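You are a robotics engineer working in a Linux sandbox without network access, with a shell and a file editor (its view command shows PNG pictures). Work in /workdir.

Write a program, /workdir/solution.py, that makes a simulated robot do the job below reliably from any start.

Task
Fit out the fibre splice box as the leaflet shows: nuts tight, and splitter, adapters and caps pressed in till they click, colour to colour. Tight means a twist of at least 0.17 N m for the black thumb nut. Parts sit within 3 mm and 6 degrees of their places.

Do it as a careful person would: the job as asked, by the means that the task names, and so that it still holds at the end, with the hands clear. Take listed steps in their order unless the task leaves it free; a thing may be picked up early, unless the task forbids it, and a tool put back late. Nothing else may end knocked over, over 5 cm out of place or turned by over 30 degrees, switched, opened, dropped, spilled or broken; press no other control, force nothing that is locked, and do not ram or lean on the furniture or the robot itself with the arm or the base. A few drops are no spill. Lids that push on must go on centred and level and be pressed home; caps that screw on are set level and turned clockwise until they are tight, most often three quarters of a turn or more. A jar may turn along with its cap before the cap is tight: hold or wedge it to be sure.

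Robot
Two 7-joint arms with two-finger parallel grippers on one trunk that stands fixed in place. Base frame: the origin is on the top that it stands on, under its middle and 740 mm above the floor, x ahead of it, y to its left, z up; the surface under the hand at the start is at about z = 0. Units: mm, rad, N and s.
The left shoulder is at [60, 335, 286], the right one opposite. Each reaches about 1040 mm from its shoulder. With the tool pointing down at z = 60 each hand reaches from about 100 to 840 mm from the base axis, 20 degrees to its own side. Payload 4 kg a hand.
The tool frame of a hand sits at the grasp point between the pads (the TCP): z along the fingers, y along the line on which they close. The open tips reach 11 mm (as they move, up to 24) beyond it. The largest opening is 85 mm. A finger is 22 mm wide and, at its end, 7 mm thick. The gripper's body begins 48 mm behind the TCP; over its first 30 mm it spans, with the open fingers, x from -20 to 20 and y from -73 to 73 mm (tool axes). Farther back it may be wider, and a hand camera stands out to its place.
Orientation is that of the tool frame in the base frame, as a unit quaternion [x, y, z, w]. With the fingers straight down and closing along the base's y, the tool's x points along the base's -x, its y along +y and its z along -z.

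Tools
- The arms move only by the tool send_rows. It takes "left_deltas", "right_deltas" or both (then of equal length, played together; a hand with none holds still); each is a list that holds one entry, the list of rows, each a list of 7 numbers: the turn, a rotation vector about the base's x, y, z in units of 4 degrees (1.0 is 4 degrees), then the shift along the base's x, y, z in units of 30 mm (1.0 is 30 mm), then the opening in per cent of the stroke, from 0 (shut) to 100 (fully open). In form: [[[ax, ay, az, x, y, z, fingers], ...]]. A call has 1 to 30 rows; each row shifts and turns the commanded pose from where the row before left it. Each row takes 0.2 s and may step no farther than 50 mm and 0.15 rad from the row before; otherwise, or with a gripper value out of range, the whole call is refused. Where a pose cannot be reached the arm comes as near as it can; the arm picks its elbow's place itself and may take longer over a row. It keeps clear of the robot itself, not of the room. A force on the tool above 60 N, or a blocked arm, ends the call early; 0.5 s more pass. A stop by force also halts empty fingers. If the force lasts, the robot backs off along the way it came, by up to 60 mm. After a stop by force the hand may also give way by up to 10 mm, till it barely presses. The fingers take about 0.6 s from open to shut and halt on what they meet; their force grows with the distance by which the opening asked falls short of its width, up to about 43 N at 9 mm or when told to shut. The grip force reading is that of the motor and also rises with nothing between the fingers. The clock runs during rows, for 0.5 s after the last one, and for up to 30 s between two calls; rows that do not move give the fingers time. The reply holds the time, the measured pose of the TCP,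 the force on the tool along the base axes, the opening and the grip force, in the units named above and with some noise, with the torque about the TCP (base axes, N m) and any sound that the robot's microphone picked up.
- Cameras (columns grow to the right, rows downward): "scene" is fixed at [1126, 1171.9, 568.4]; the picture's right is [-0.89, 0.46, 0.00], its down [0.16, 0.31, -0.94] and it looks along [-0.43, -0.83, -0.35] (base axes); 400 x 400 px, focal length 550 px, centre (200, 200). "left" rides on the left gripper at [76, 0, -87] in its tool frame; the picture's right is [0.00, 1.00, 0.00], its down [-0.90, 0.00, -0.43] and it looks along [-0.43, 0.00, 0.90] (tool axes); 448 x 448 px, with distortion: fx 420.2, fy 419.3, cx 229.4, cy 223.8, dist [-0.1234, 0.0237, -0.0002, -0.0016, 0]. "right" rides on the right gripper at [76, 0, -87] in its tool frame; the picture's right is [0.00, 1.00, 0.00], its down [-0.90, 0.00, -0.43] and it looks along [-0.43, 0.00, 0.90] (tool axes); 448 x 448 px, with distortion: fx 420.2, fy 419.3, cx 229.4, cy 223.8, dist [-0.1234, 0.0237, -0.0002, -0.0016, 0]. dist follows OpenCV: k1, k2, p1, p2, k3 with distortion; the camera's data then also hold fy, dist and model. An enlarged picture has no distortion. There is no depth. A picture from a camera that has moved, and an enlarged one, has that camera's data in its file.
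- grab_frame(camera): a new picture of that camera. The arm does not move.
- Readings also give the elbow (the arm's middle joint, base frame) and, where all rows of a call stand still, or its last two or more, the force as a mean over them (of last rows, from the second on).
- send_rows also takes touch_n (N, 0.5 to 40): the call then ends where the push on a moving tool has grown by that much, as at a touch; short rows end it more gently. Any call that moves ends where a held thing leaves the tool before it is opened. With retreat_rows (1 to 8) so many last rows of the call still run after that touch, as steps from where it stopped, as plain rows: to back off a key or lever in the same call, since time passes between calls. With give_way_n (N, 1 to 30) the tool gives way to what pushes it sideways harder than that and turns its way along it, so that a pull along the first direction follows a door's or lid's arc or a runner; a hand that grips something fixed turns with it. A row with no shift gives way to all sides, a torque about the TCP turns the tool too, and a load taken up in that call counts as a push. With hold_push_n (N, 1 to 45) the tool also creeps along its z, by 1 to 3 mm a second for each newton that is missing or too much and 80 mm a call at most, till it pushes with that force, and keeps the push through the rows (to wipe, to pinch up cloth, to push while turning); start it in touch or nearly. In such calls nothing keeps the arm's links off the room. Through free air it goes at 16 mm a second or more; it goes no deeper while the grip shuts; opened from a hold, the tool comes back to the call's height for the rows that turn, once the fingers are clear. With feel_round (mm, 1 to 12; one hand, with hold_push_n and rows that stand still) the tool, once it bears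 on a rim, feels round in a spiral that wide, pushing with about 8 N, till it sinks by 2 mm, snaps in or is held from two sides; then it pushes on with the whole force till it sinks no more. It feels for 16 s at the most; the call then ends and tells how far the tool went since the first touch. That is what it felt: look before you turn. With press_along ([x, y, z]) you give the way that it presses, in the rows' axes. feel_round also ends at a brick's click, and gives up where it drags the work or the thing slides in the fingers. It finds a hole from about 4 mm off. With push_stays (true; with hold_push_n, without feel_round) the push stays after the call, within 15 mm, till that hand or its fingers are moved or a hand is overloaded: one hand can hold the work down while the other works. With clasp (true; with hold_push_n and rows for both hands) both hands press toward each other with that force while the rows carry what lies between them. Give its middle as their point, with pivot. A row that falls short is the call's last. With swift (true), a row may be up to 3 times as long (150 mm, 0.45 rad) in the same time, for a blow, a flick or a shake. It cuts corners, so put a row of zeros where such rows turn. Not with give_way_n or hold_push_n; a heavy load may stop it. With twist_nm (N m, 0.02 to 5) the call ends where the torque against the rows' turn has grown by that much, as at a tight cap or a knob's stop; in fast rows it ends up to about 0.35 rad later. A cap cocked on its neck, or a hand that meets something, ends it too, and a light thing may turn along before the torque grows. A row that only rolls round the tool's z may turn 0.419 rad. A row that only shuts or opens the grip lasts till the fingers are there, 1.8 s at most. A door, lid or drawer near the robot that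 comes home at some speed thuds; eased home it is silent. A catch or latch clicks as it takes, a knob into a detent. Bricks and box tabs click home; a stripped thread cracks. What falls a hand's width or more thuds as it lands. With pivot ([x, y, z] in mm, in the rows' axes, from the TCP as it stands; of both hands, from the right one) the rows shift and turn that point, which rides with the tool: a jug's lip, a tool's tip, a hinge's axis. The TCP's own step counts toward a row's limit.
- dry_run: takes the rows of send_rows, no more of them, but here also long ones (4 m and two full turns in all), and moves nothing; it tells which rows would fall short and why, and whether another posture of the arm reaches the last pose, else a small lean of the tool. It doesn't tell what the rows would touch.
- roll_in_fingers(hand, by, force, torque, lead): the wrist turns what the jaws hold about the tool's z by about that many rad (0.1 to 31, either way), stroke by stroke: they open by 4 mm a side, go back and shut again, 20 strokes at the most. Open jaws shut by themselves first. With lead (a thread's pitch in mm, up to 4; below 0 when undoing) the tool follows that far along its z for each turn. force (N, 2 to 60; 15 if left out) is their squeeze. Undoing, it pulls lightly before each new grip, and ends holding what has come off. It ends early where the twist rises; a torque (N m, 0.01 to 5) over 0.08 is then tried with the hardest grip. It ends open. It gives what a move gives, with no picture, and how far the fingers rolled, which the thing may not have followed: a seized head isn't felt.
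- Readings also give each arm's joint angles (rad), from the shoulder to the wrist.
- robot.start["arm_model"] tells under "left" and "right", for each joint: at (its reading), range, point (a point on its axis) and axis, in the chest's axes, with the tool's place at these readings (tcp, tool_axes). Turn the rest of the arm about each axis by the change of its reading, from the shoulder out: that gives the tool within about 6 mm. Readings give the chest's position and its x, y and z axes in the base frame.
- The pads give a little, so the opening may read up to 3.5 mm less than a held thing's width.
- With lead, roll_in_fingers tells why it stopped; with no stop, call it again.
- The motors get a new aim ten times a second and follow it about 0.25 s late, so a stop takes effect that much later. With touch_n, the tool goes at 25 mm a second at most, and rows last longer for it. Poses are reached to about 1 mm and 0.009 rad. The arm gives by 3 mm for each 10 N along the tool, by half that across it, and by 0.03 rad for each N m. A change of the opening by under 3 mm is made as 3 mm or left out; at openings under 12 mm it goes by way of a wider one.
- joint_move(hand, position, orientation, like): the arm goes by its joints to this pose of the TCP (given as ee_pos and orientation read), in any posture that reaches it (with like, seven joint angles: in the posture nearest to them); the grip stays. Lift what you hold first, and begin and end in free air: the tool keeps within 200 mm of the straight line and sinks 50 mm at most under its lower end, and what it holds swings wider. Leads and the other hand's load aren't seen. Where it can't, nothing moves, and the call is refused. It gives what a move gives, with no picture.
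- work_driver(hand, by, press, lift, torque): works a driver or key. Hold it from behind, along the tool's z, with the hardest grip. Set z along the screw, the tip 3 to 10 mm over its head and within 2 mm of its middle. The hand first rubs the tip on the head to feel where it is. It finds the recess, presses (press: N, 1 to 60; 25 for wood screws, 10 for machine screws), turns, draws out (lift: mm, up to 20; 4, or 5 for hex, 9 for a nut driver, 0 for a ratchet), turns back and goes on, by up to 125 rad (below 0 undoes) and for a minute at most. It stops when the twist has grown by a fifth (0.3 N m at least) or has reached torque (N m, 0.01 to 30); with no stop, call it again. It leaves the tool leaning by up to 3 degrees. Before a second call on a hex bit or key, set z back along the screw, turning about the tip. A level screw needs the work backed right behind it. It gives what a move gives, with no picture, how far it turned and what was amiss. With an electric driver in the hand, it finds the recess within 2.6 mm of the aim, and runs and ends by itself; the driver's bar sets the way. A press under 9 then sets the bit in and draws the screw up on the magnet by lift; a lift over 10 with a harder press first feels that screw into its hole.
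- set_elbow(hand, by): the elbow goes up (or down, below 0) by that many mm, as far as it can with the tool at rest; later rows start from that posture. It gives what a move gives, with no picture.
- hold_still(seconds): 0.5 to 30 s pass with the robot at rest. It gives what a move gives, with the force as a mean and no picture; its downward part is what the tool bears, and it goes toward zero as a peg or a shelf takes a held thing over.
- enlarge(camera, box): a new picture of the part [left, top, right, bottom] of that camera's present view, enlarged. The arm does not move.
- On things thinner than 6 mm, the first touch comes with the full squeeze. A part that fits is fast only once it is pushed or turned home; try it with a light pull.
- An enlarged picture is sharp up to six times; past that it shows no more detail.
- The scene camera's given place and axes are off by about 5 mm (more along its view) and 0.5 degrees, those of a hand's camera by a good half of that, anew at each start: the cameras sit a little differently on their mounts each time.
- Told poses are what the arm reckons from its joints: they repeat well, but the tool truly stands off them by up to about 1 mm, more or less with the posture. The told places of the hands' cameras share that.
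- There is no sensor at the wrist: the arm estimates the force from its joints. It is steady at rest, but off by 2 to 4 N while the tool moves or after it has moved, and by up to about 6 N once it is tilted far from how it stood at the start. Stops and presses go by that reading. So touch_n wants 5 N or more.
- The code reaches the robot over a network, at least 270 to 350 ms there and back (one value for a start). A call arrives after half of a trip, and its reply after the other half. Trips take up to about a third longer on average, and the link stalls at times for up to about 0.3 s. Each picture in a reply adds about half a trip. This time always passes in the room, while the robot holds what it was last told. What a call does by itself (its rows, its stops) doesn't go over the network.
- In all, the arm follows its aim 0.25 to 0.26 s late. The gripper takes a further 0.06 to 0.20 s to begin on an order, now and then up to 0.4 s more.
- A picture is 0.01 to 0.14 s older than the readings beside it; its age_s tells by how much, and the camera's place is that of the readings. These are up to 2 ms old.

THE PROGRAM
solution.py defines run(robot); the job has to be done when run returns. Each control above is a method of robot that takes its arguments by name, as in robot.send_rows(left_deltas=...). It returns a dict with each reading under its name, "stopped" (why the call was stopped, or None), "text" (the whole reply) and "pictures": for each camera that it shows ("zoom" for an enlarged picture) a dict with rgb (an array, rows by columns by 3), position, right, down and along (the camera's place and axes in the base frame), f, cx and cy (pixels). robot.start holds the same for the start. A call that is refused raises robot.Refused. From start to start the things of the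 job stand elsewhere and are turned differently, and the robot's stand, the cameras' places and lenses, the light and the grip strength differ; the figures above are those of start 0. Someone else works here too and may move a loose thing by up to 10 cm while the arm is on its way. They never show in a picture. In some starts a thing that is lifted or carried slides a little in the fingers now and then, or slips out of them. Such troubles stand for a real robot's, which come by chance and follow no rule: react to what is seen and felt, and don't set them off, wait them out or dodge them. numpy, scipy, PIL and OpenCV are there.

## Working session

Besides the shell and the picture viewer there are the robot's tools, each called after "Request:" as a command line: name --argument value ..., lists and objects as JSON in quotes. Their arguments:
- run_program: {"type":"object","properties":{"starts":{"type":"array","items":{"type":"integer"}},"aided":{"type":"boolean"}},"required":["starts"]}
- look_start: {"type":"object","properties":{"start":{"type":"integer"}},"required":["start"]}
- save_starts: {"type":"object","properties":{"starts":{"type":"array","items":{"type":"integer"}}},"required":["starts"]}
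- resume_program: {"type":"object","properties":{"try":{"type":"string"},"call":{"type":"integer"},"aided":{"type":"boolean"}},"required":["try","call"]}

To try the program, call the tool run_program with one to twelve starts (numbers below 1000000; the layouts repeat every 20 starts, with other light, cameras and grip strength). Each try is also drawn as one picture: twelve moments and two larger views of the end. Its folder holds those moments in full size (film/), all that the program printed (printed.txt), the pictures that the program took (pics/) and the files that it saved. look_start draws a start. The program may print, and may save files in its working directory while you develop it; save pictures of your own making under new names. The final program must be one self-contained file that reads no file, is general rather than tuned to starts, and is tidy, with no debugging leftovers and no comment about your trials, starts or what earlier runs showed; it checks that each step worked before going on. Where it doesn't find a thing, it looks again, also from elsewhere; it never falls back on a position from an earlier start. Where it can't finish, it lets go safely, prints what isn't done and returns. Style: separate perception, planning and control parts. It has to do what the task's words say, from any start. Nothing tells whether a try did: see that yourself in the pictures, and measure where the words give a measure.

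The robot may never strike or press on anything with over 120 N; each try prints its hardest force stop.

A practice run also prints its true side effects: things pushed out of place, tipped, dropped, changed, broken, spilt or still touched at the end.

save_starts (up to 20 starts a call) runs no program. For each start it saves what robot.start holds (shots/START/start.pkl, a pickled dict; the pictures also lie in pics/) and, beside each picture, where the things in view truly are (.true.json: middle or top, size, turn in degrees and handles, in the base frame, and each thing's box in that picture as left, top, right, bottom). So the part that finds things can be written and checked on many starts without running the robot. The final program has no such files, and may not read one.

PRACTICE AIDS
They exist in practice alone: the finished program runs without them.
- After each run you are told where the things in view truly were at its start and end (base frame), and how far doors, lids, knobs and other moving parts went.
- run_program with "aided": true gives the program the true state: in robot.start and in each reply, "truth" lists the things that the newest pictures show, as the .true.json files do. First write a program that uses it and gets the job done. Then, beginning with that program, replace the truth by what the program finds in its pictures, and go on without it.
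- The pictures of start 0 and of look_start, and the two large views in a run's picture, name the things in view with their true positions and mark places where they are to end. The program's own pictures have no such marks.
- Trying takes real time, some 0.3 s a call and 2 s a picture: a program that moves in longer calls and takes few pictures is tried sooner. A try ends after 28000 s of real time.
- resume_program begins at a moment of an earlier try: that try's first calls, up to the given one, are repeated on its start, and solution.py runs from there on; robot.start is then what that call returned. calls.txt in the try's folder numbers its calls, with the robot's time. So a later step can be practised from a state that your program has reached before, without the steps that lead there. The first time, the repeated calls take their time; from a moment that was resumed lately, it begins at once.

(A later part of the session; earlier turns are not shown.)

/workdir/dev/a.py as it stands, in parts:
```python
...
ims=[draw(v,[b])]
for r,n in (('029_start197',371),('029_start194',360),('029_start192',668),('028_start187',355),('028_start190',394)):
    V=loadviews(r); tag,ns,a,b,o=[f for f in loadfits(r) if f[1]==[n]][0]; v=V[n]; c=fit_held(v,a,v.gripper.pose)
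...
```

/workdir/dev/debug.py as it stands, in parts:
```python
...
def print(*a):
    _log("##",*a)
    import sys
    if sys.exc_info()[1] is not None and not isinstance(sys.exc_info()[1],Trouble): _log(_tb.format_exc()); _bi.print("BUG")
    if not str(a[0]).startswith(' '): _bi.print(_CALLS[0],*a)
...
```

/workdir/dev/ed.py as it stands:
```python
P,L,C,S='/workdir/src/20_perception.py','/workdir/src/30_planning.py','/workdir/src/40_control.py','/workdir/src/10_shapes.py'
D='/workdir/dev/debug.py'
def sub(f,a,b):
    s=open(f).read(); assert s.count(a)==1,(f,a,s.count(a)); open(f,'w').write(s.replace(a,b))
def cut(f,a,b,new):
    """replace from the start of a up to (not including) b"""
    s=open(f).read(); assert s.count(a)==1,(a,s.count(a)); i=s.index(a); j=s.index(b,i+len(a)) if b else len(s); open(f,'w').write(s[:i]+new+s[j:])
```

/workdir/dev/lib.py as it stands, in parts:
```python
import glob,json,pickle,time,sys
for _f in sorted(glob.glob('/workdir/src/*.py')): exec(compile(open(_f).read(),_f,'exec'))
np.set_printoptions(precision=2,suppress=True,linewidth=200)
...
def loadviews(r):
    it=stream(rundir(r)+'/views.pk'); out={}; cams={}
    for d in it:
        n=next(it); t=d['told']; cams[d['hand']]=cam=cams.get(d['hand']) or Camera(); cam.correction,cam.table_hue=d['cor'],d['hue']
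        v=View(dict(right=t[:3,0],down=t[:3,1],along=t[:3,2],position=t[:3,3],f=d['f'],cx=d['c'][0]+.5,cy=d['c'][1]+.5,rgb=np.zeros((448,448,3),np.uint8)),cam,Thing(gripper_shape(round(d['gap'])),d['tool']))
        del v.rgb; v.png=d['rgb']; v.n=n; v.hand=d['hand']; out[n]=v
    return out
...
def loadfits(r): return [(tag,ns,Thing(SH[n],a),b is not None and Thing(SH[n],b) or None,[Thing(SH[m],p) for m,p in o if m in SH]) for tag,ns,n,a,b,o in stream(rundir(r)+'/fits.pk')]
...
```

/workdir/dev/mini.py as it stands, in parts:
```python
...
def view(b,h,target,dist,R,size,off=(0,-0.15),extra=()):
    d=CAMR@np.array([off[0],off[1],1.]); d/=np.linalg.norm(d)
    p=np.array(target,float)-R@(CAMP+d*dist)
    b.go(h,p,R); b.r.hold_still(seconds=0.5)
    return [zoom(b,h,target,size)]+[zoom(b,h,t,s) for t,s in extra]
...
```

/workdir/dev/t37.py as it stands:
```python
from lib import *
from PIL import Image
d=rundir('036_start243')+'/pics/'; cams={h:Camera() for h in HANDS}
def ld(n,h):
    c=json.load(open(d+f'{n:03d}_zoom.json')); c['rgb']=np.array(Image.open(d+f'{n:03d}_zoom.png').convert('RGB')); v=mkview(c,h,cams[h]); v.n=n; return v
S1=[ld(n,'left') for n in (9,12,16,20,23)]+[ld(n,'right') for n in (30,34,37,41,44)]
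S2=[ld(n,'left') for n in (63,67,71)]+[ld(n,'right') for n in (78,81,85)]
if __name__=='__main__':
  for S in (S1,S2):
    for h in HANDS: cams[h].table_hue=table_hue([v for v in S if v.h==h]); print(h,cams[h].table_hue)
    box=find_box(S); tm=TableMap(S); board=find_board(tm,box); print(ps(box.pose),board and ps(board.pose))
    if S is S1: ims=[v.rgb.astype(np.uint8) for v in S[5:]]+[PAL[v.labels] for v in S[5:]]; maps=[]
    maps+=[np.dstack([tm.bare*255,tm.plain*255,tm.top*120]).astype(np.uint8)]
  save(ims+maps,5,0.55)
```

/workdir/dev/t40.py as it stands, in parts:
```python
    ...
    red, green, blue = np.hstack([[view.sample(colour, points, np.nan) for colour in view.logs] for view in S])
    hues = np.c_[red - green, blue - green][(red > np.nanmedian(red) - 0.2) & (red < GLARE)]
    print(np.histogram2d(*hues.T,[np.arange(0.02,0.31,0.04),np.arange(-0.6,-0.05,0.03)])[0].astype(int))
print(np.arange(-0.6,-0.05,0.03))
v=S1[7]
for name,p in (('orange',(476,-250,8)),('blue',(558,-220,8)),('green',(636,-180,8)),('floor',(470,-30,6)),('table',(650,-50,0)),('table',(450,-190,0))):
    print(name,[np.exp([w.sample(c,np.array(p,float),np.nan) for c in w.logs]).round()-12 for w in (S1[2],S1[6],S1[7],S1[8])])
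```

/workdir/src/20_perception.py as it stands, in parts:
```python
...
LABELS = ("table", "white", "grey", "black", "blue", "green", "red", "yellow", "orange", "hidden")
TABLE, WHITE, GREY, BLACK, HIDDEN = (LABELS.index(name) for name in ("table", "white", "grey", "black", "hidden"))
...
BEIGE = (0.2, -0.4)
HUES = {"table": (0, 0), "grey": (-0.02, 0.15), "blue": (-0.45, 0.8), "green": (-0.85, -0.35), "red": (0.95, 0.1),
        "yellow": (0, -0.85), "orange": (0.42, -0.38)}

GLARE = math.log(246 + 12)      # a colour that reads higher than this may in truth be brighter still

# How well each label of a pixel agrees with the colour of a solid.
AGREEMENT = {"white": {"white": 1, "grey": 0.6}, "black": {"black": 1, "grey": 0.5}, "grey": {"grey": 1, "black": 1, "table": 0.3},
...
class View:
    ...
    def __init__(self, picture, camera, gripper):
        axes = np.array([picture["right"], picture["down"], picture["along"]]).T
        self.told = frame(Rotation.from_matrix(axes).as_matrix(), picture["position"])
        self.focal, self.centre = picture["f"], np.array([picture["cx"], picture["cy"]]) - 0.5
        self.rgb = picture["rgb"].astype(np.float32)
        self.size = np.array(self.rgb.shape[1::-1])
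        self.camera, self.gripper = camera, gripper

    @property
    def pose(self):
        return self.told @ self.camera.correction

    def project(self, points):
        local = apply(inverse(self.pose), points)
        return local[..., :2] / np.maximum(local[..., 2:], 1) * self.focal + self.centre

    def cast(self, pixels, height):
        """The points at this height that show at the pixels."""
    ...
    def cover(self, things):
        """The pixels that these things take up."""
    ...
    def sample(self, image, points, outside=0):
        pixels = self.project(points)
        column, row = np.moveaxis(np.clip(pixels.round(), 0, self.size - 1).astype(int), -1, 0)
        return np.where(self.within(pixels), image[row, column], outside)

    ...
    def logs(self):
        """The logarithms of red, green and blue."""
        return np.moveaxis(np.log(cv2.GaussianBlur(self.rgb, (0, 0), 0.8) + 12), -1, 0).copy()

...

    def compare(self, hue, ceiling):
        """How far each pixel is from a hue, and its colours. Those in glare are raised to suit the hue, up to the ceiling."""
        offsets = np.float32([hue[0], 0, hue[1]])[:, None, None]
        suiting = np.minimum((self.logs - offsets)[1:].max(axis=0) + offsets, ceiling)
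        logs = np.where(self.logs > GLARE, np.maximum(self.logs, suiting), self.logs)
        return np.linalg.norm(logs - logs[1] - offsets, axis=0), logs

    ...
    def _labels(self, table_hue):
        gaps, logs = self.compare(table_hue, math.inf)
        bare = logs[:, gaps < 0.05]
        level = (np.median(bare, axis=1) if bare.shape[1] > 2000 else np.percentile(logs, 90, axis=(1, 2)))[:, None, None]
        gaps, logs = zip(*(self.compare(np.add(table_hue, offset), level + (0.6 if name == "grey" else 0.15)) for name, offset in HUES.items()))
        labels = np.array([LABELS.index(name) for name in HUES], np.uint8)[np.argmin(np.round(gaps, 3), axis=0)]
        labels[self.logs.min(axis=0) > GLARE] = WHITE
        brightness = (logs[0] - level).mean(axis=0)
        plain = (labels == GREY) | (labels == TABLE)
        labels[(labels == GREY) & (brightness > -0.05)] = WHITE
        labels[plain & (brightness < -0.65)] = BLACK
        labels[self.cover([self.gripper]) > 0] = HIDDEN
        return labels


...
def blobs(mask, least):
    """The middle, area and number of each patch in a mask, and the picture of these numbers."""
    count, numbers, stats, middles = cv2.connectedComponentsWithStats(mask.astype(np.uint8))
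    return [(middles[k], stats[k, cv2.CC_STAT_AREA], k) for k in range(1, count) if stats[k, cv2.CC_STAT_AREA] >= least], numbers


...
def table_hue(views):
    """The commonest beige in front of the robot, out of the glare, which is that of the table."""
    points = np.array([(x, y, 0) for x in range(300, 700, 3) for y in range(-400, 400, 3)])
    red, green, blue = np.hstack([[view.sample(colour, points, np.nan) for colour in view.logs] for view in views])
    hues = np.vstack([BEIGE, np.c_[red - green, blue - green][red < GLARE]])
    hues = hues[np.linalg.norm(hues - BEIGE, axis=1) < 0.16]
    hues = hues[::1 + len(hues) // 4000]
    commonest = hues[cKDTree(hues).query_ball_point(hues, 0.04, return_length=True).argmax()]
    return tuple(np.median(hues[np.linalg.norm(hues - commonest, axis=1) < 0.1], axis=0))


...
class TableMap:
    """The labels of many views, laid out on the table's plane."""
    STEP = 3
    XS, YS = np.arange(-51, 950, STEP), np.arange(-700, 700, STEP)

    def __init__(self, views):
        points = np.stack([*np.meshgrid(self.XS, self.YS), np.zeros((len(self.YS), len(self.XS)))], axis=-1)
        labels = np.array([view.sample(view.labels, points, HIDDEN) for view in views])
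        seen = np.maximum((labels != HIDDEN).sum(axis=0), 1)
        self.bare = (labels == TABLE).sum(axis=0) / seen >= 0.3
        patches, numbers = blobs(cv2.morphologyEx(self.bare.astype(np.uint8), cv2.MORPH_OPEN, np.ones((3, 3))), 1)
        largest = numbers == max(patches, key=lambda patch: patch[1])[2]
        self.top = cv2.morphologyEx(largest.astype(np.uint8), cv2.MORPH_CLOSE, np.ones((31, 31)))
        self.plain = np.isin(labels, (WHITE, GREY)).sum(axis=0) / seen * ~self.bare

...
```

View /workdir/pics/z.png

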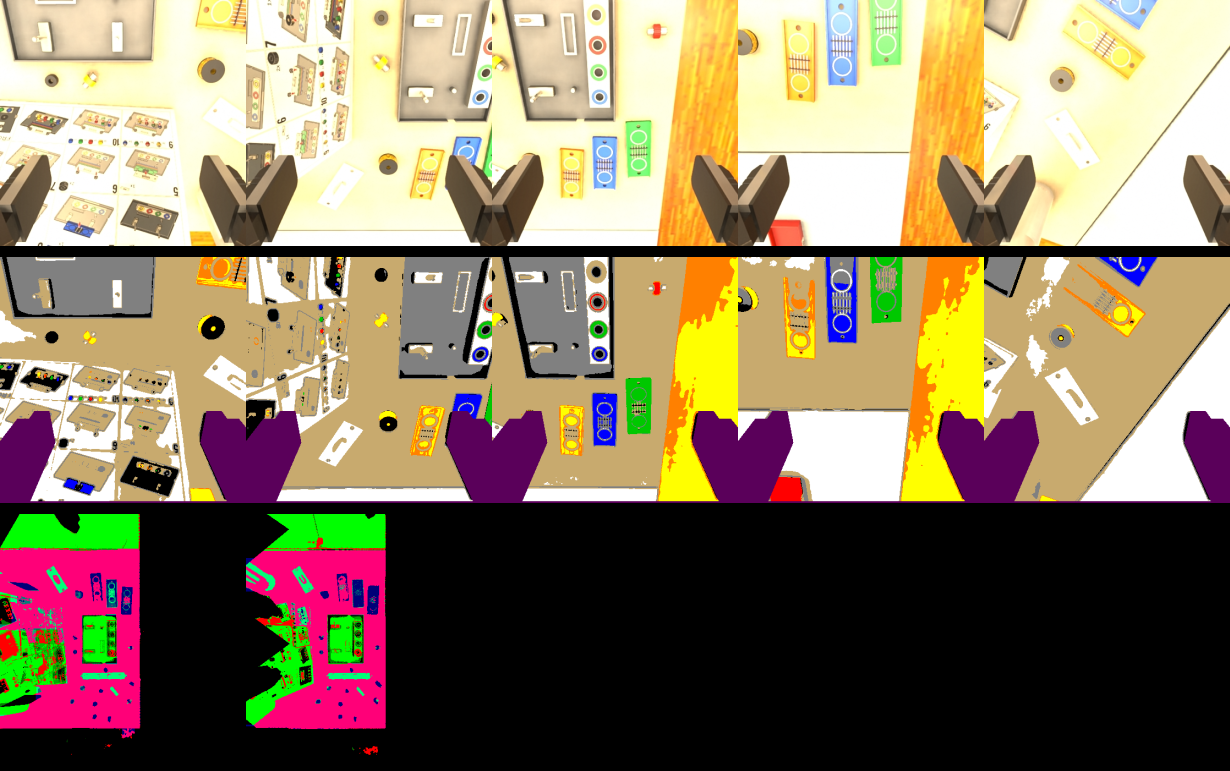

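```bash
cd /workdir/dev; cat > t41.py <<'EOF'
from lib import *
from collections import defaultdict
R=defaultdict(list)
for r in ('028_start180','028_start183','028_start185','029_start194','029_start199'):
    V=loadviews(r)
    for tag,ns,a,b,o in loadfits(r):
        if tag!='rec' or not b: continue
        for v in [V[n] for n in ns]+list(V.values())[:10]:
            m=cv2.erode(v.cover([b]),np.ones((3,3)))>0
            if m.sum()<50: continue
            l=v.labels; t=np.median(v.logs[:,l==TABLE],axis=1); c=b.shape.solids[0].colour
            if c=='metal': c='white'
            k=m&(l==LABELS.index(c))
            if k.sum()>30: R[c+' '+b.shape.kind].append(np.percentile(v.logs[:,k],70,axis=1)-t)
for k in sorted(R):
    a=np.array(R[k]); print(k,len(a),np.nanmedian(a,axis=0),'G',np.nanpercentile(a[:,1],[10,90]),'B',np.nanpercentile(a[:,2],[10,90]))
EOF
python3 t41.py 2>&1 | tail -20; cat t11.py t35.py t24.py | head -80
```

```text
black drum 25 [-0.94 -0.86 -0.64] G [-0.98 -0.77] B [-0.76 -0.53]
black grommet 58 [-1.26 -1.21 -1.03] G [-1.29 -1.15] B [-1.13 -0.94]
black nut 56 [-1.   -0.94 -0.75] G [-1.13 -0.81] B [-0.93 -0.59]
blue adapter 30 [-1.03 -0.57  0.37] G [-0.64 -0.54] B [0.3  0.42]
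blue cap 27 [-1.03 -0.54  0.42] G [-0.6  -0.46] B [0.39 0.45]
blue cassette 31 [-0.89 -0.47  0.45] G [-0.51 -0.37] B [0.42 0.47]
green adapter 22 [-1.06 -0.1  -0.56] G [-0.17 -0.05] B [-0.61 -0.49]
green cap 29 [-1.   -0.07 -0.51] G [-0.11 -0.01] B [-0.58 -0.37]
green cassette 33 [-0.94 -0.06 -0.46] G [-0.12 -0.01] B [-0.52 -0.34]
orange cassette 49 [ 0.21 -0.25 -0.75] G [-0.31 -0.16] B [-0.85 -0.52]
red adapter 28 [-0.   -1.   -0.88] G [-1.11 -0.92] B [-1.01 -0.79]
red cap 22 [ 0.04 -1.   -0.85] G [-1.11 -0.8 ] B [-1.02 -0.62]
white cover 31 [0.19 0.26 0.44] G [0.19 0.3 ] B [0.36 0.48]
white splitter 26 [0.07 0.14 0.33] G [-0.04  0.37] B [0.12 0.59]
yellow adapter 34 [ 0.21  0.19 -0.96] G [0.13 0.24] B [-1.2  -0.79]
yellow cap 26 [ 0.23  0.21 -1.08] G [0.17 0.25] B [-1.28 -0.79]
from lib import *
# regression of recognise against what the runs found
n=0; t0=time.time()
for r in sys.argv[1:]:
    V=loadviews(r); F=loadfits(r)
    for tag,ns,a,b,o in F:
        if tag=='rec':
            t=time.time(); c=recognise([V[n] for n in ns],b or a,o); t=time.time()-t; n+=1
            if (c is None)!=(b is None) or c and (distance(b.pose,c.pose)>0.7 or angle_between(b.pose[:3,2],c.pose[:3,2])>3) or t>4:
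                print(r,ns,a.shape.name,b and ps(b.pose),c and ps(c.pose),round(t),flush=True)
print(n,(time.time()-t0)/n)
import os; os.environ['OMP_NUM_THREADS']=os.environ['OPENBLAS_NUM_THREADS']='1'
from lib import *
cv2.setNumThreads(1)
from multiprocessing import Pool
def one(r):
    V=loadviews(r); out=[]; n=0
    for tag,ns,a,b,o in loadfits(r):
        if tag=='rec' and a.shape in TWINS:
            vs=[V[n] for n in ns]; n+=1
            m=[best_match(vs,s,(b or a).pose[:3,3],o)[0] for s in (a.shape,TWINS[a.shape])]
            if m[0]<max(m[1],0.5)+0.15 and max(m)>0: out.append(f'{r} {ns} {a.shape.name} {m[0]:.2f} twin {m[1]:.2f}')
            for v in vs: del v.rgb
    return n,out
with Pool(2) as p:
    N=0
    for n,o in p.imap(one,[os.path.basename(d) for a in sys.argv[1:] for d in sorted(glob.glob(f'/workdir/runs/{a}*'))]):
        N+=n
        for x in o: print(x,flush=True)
print(N)
import os; os.environ['OMP_NUM_THREADS']=os.environ['OPENBLAS_NUM_THREADS']='1'
from lib import *
cv2.setNumThreads(1)
from multiprocessing import Pool
def one(r):
    V=loadviews(r); out=[]; n=0; L={l.split()[1]:l for l in open(rundir(r)+'/log.txt') if l.startswith('   held')}
    for tag,ns,a,b,o in loadfits(r):
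        if tag=='held':
            v=V[ns[0]]; c=fit_held(v,a,v.gripper.pose); n+=1; del v.rgb
            if (b is None)!=(c is None) or (b and distance(b.pose,c.pose)>1.2):
                d=lambda t:t and (v.gripper.pose[:3,:3].T@(t.pose-a.pose)[:3,3]).round(1)
                l=L[str(ns[0])]; T=eval(l[l.rindex(" [('T"):]) if "[('T" in l else None
                out.append(f'{r} {ns} {a.shape.name} {d(b)} -> {d(c)} true {T and d(a.at(shift(*T[0][1])@shift(*-7*(a.shape is COVER)*a.pose[:3,2])))}')
    return n,out
with Pool(2) as p:
    N=0
    for n,o in p.imap(one,[os.path.basename(d) for a in sys.argv[1:] for d in sorted(glob.glob(f'/workdir/runs/{a}*'))]):
        N+=n
        for x in o: print(x,flush=True)
print(N)
```

```bash
cd /workdir/dev; cat > e.py <<'EOF'
exec(open('/workdir/dev/ed.py').read())
cut(P,'''GLARE = math.log''','''# How well each label of a pixel''','''# A reading above GLARE may in truth be higher still. The hue is then in doubt, and the amount of blue has to tell.
GLARE = math.log(246 + 12)
BLUES = {"table": 0, "grey": 0.4, "blue": 0.4, "green": -0.45, "red": -0.8, "yellow": -1, "orange": -0.62}

''')
cut(P,'''    def compare(self, hue, ceiling):''','''    @property
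    def labels(self):''','''    def compare(self, hue):
        """How far each pixel is from a hue, and its logarithms, of which those in glare are raised to suit that hue."""
        offsets = np.float32([hue[0], 0, hue[1]])[:, None, None]
        logs = np.where(self.logs > GLARE, (self.logs - offsets).max(axis=0) + offsets, self.logs)
        return np.linalg.norm(logs - logs[1] - offsets, axis=0), logs

''')
cut(P,'''        gaps, logs = self.compare(table_hue, math.inf)''','''        plain = (labels == GREY)''','''        gap, logs = self.compare(table_hue)
        glaring = (self.logs > GLARE).sum(axis=0)
        bare = logs[:, (gap < 0.05) & (glaring < 3)]
        level = np.median(bare, axis=1) if bare.shape[1] > 2000 else np.percentile(logs, 90, axis=(1, 2))
        brightness, gaps = logs.mean(axis=0) - level.mean(), []
        for name, offset in HUES.items():
            gap, logs = self.compare(np.add(table_hue, offset))
            excess = logs[2] - level[2] - BLUES[name]
            gaps.append(gap + (glaring > 0) * np.maximum(0.5 * excess - 0.05, 0.1 * np.abs(excess)))
        labels = np.array([LABELS.index(name) for name in HUES], np.uint8)[np.argmin(gaps, axis=0)]
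        labels[glaring == 3] = WHITE
''')
cut(P,'''    hues = np.vstack([BEIGE''','''    commonest = hues''','''    hues = np.c_[red - green, blue - green]
    hues = hues[(red < GLARE) & (np.linalg.norm(hues - BEIGE, axis=1) < 0.14)]
    if len(hues) < 1500:
        return BEIGE
    hues = hues[::len(hues) // 1500]
''')
cut(P,'''        seen = np.maximum((labels != HIDDEN)''','''        patches, numbers = blobs(cv2.morph''','''        weights = (labels != HIDDEN) * np.where([view.sample(view.logs[1], points) > GLARE for view in views], 0.1, 1)
        weights /= np.maximum(weights.sum(axis=0), 0.1)
        self.bare = (weights * (labels == TABLE)).sum(axis=0) >= 0.3
''')
sub(P,'''np.isin(labels, (WHITE, GREY)).sum(axis=0) / seen * ~self.bare''','''(weights * np.isin(labels, (WHITE, GREY))).sum(axis=0) * ~self.bare''')
sub(P,'''"""The labels of many views, laid out on the table's plane."""''','''"""The labels of many views, laid out on the table's plane. What is seen in glare counts for little."""''')
EOF
python3 e.py; python3 t37.py; sed -i "s#glob.glob('/workdir/src/\*.py')#glob.glob(os.environ.get('SRC','/workdir/src')+'/*.py')#; 1s/import glob/import os,glob/" lib.py; head -2 lib.py
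```

```text
left (np.float32(0.18267441), np.float32(-0.4009385))
right (np.float32(0.1719532), np.float32(-0.30042386))
(492.2,-16.8,0.0 y89.9 z[0. 0. 1.]) (429.0,212.0,0.0 y83.0 z[0. 0. 1.])
left (np.float32(0.18271446), np.float32(-0.40239906))
right (0.2, -0.4)
(493.4,-18.7,0.0 y89.9 z[0. 0. 1.]) (303.0,8.0,0.0 y-6.5 z[0. 0. 1.])
import os,glob,json,pickle,time,sys
for _f in sorted(glob.glob(os.environ.get('SRC','/workdir/src')+'/*.py')): exec(compile(open(_f).read(),_f,'exec'))
```

View /workdir/pics/z.png

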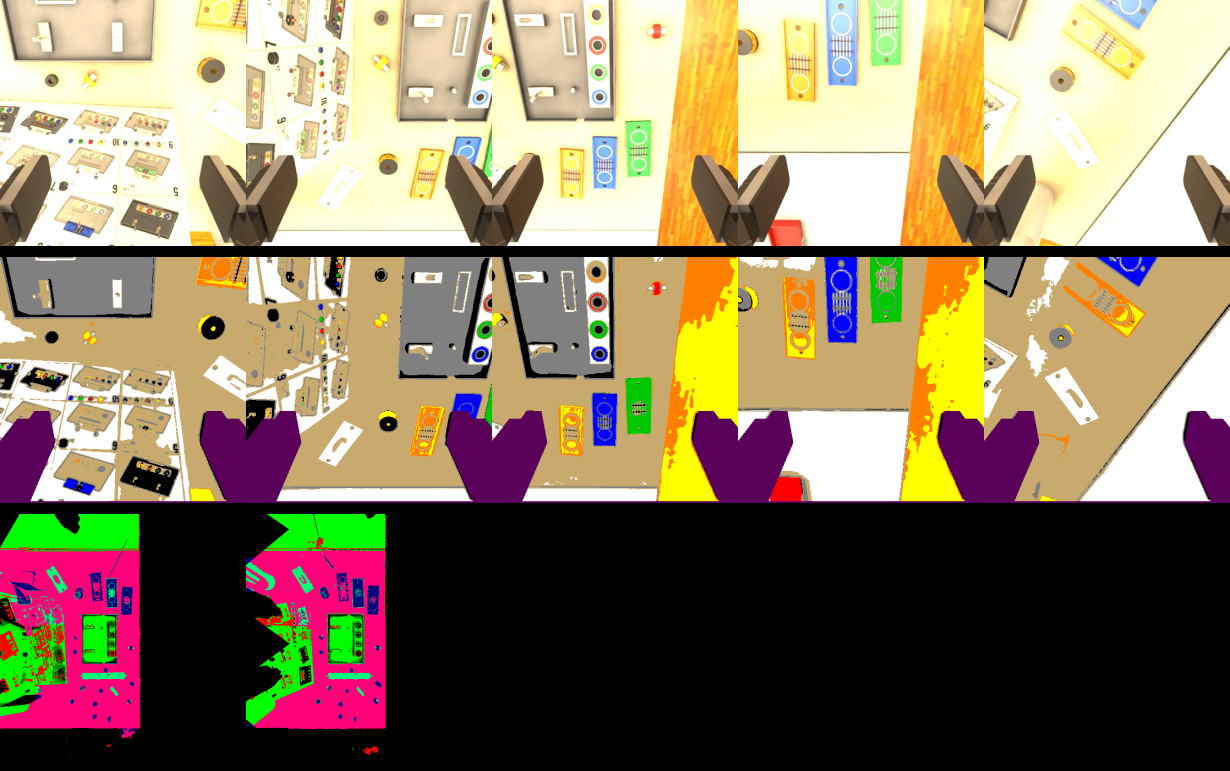

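```bash
cd /workdir; md5sum solution.py; ls; ls dev; diff -r dev/src_036 src; cat dev/build.sh; cat dev/lib.py; cat dev/t37.py
```

```text
a3b8633170d5972b233b971e320e6f97  solution.py
dev
pics
runs
shots
solution.py
src
start0
a.py
b.py
build.sh
cal0.pkl
cal1.pkl
cases.pk
col.py
debug.py
e.py
ed.py
found
lg.sh
lib.py
lib_old.py
lint.py
m1.py
m2.py
m3.py
m4.py
meas.py
mini.py
mkcases.py
mkrec.py
mont.py
rec.pk
show.py
show2.py
src_020
src_021
src_022
src_024
src_025
src_027
src_028
src_029
src_030
src_036
sv.py
t1.py
t10.py
t11.py
t12.py
t13.py
t14.py
t15.py
t16.py
t17.py
t18.py
t19.py
t2.py
t20.py
t21.py
t22.py
t23.py
t24.py
t25.py
t26.py
t27.py
t28.py
t29.py
t3.py
t30.py
t31.py
t32.py
t33.py
t34.py
t35.py
t36.py
t37.py
t38.py
t39.py
t4.py
t40.py
t41.py
t5.py
t6.py
t7.py
t8.py
t9.py
tmp_motion.py
x_drop.py
x_elbow.py
x_pos.py
x_press.py
x_q.py
x_res.py
x_sub.py
diff -r dev/src_036/20_perception.py src/20_perception.py
9c9,10
< # Hues as the logarithms of red over green and blue over green, counted from those of the table.
---
> # Hues are the logarithms of red over green and blue over green. The table is beige, and the others are counted from it.
> BEIGE = (0.2, -0.4)
12a14,17
> # A reading above GLARE may in truth be higher still. The hue is then in doubt, and the amount of blue has to tell.
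> GLARE = math.log(246 + 12)
> BLUES = {"table": 0, "grey": 0.4, "blue": 0.4, "green": -0.45, "red": -0.8, "yellow": -1, "orange": -0.62}
> 
28c33
<     table_hue: tuple = (0, 0)
---
>     table_hue: tuple = BEIGE
83a89,93
>     def logs(self):
>         """The logarithms of red, green and blue."""
>         return np.moveaxis(np.log(cv2.GaussianBlur(self.rgb, (0, 0), 0.8) + 12), -1, 0).copy()
> 
>     @cached_property
86c96
<         red, green, blue = np.moveaxis(np.log(cv2.GaussianBlur(self.rgb, (0, 0), 0.8) + 12), -1, 0)
---
>         red, green, blue = self.logs
88a99,104
>     def compare(self, hue):
>         """How far each pixel is from a hue, and its logarithms, of which those in glare are raised to suit that hue."""
>         offsets = np.float32([hue[0], 0, hue[1]])[:, None, None]
>         logs = np.where(self.logs > GLARE, (self.logs - offsets).max(axis=0) + offsets, self.logs)
>         return np.linalg.norm(logs - logs[1] - offsets, axis=0), logs
> 
95,96c111,119
<         brightness, hue = self.tones
<         gaps = [np.linalg.norm(hue - np.add(table_hue, offset).astype(np.float32), axis=2) for offset in HUES.values()]
---
>         gap, logs = self.compare(table_hue)
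>         glaring = (self.logs > GLARE).sum(axis=0)
>         bare = logs[:, (gap < 0.05) & (glaring < 3)]
>         level = np.median(bare, axis=1) if bare.shape[1] > 2000 else np.percentile(logs, 90, axis=(1, 2))
>         brightness, gaps = logs.mean(axis=0) - level.mean(), []
>         for name, offset in HUES.items():
>             gap, logs = self.compare(np.add(table_hue, offset))
>             excess = logs[2] - level[2] - BLUES[name]
>             gaps.append(gap + (glaring > 0) * np.maximum(0.5 * excess - 0.05, 0.1 * np.abs(excess)))
98,99c121
<         bare = brightness[gaps[0] < 0.05]
<         brightness = brightness - (np.median(bare) if bare.size > 2000 else np.percentile(brightness, 90))
---
>         labels[glaring == 3] = WHITE
268,271c290,297
<     """The commonest hue in front of the robot, which is that of the table."""
<     points = np.array([(x, y, 0) for x in range(300, 700, 10) for y in range(-400, 400, 10)])
<     hues = np.concatenate([np.stack([view.sample(view.tones[1][..., k], points, np.nan) for k in (0, 1)], axis=1) for view in views])
<     hues = hues[~np.isnan(hues[:, 0])]
---
>     """The commonest beige in front of the robot, out of the glare, which is that of the table."""
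>     points = np.array([(x, y, 0) for x in range(300, 700, 3) for y in range(-400, 400, 3)])
>     red, green, blue = np.hstack([[view.sample(colour, points, np.nan) for colour in view.logs] for view in views])
>     hues = np.c_[red - green, blue - green]
>     hues = hues[(red < GLARE) & (np.linalg.norm(hues - BEIGE, axis=1) < 0.14)]
>     if len(hues) < 1500:
>         return BEIGE
>     hues = hues[::len(hues) // 1500]
299c325
<     """The labels of many views, laid out on the table's plane."""
---
>     """The labels of many views, laid out on the table's plane. What is seen in glare counts for little."""
306,307c332,334
<         seen = np.maximum((labels != HIDDEN).sum(axis=0), 1)
<         self.bare = (labels == TABLE).sum(axis=0) / seen >= 0.3
---
>         weights = (labels != HIDDEN) * np.where([view.sample(view.logs[1], points) > GLARE for view in views], 0.1, 1)
>         weights /= np.maximum(weights.sum(axis=0), 0.1)
>         self.bare = (weights * (labels == TABLE)).sum(axis=0) >= 0.3
311c338
<         self.plain = np.isin(labels, (WHITE, GREY)).sum(axis=0) / seen * ~self.bare
---
>         self.plain = (weights * np.isin(labels, (WHITE, GREY))).sum(axis=0) * ~self.bare
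#!/bin/bash
cd /workdir
if [ "$1" = final ]; then cat src/*.py > solution.py; else cat src/*.py dev/debug.py $1 > solution.py; fi
python3 -c "import ast;ast.parse(open('solution.py').read())" && wc -l solution.py
import os,glob,json,pickle,time,sys
for _f in sorted(glob.glob(os.environ.get('SRC','/workdir/src')+'/*.py')): exec(compile(open(_f).read(),_f,'exec'))
np.set_printoptions(precision=2,suppress=True,linewidth=200)
def truth(s):
    d={}
    for f in glob.glob(f'/workdir/shots/{s%20}/pics/*.true.json'):
        for t in json.load(open(f))['things']: d[(t['name'],tuple(t['centre']))]=t
    return list(d.values())
MOUNT={h:frame(np.array([[0,1,0],[-0.9022,0,-0.4313],[-0.4313,0,0.9022]]).T,p) for h,p in (('left',(75.6,0.05,-86.05)),('right',(76.05,-1.2,-86.15)))}
def mkview(c,h,cam,gap=85):
    v=View(c,cam,None); v.gripper=Thing(gripper_shape(gap),v.told@inverse(MOUNT[h])); v.h=h; return v
def draw(v,things,k=1,others=()):
    o=cv2.resize(v.rgb.astype(np.uint8),None,fx=k,fy=k,interpolation=cv2.INTER_CUBIC)
    for t in things:
        if t is None: continue
        for u in v.project(outline(v,t,others)[0]): cv2.circle(o,tuple(np.round(((u+0.5)*k-0.5)*8).astype(int)),6,(255,0,255),-1,cv2.LINE_AA,3)
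    return o
PAL=np.array([(200,170,110),(255,255,255),(128,128,128),(0,0,0),(0,0,255),(0,200,0),(255,0,0),(255,255,0),(255,128,0),(90,0,90)],np.uint8)
def save(ims,cols,sc=1,f='/workdir/pics/z.png'):
    ims=[cv2.resize(i,None,fx=sc,fy=sc,interpolation=cv2.INTER_AREA) for i in ims]
    h=max(i.shape[0] for i in ims); w=max(i.shape[1] for i in ims)
    W=np.zeros((h*((len(ims)+cols-1)//cols),w*cols,3),np.uint8)
    for k,i in enumerate(ims): W[h*(k//cols):h*(k//cols)+i.shape[0],w*(k%cols):w*(k%cols)+i.shape[1]]=i
    cv2.imwrite(f,W[...,::-1])
def ps(p): return f'({p[0,3]:.1f},{p[1,3]:.1f},{p[2,3]:.1f} y{heading(p[:3,0]):.1f} z{p[:3,2].round(2)})'
ALL=[*CASSETTES.values(),COVER,NUT,NUT,DRUM,SPLITTER,GROMMET,GROMMET,*ADAPTERS.values(),*CAPS.values()]
SH={x.name:x for x in ALL+[BOX,BOARD,RACK]}
def rundir(r): return sorted(glob.glob(f'/workdir/runs/{r}*'))[0]
def stream(f):
    with open(f,'rb') as F:
        while 1:
            try: yield pickle.load(F)
            except Exception: return
def loadviews(r):
    it=stream(rundir(r)+'/views.pk'); out={}; cams={}
    for d in it:
        n=next(it); t=d['told']; cams[d['hand']]=cam=cams.get(d['hand']) or Camera(); cam.correction,cam.table_hue=d['cor'],d['hue']
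        v=View(dict(right=t[:3,0],down=t[:3,1],along=t[:3,2],position=t[:3,3],f=d['f'],cx=d['c'][0]+.5,cy=d['c'][1]+.5,rgb=np.zeros((448,448,3),np.uint8)),cam,Thing(gripper_shape(round(d['gap'])),d['tool']))
        del v.rgb; v.png=d['rgb']; v.n=n; v.hand=d['hand']; out[n]=v
    return out
View.rgb=cached_property(lambda s:cv2.imdecode(s.png,1).astype(np.float32)); View.rgb.__set_name__(View,'rgb')
def loadfits(r): return [(tag,ns,Thing(SH[n],a),b is not None and Thing(SH[n],b) or None,[Thing(SH[m],p) for m,p in o if m in SH]) for tag,ns,n,a,b,o in stream(rundir(r)+'/fits.pk')]
_VC={}
def case(n):
    c=dict(pickle.load(open('/workdir/dev/cases.pk','rb'))[n])
    if c['run'] not in _VC: _VC.clear(); _VC[c['run']]=loadviews(c['run'])
    V=_VC[c['run']]; c['far']=[V[k] for k in c['far']]; c['close']=[V[k] for k in c['close'] or []]
    c['others']=[Thing(SH[m],p) for m,p in c['others'] if m in SH]; c['shape']=SH[c['name']]; return c
def finalviews(r,upto=9999):
    """views of a run of the final build, from its pics folder"""
    from PIL import Image
    d=rundir(r)+'/pics/'; cams={h:Camera() for h in HANDS}; out={}; fs={}
    for f in sorted(glob.glob(d+'*_zoom.json'),key=lambda f:int(f.split('/')[-1].split('_')[0])):
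        n=int(f.split('/')[-1].split('_')[0]); c=json.load(open(f))
        if n>upto: break
        c['rgb']=np.array(Image.open(f[:-4]+'png').convert('RGB')); key=(c['f'],c['cx'],c['cy'])
        if key not in fs and len(fs)<2: fs[key]=HANDS[len(fs)]
        if key in fs: h=fs[key]; out[n]=v=mkview(c,h,cams[h]); v.n=n
    return out,cams
from lib import *
from PIL import Image
d=rundir('036_start243')+'/pics/'; cams={h:Camera() for h in HANDS}
def ld(n,h):
    c=json.load(open(d+f'{n:03d}_zoom.json')); c['rgb']=np.array(Image.open(d+f'{n:03d}_zoom.png').convert('RGB')); v=mkview(c,h,cams[h]); v.n=n; return v
S1=[ld(n,'left') for n in (9,12,16,20,23)]+[ld(n,'right') for n in (30,34,37,41,44)]
S2=[ld(n,'left') for n in (63,67,71)]+[ld(n,'right') for n in (78,81,85)]
if __name__=='__main__':
  for S in (S1,S2):
    for h in HANDS: cams[h].table_hue=table_hue([v for v in S if v.h==h]); print(h,cams[h].table_hue)
    box=find_box(S); tm=TableMap(S); board=find_board(tm,box); print(ps(box.pose),board and ps(board.pose))
    if S is S1: ims=[v.rgb.astype(np.uint8) for v in S[5:]]+[PAL[v.labels] for v in S[5:]]; maps=[]
    maps+=[np.dstack([tm.bare*255,tm.plain*255,tm.top*120]).astype(np.uint8)]
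  save(ims+maps,5,0.55)
```

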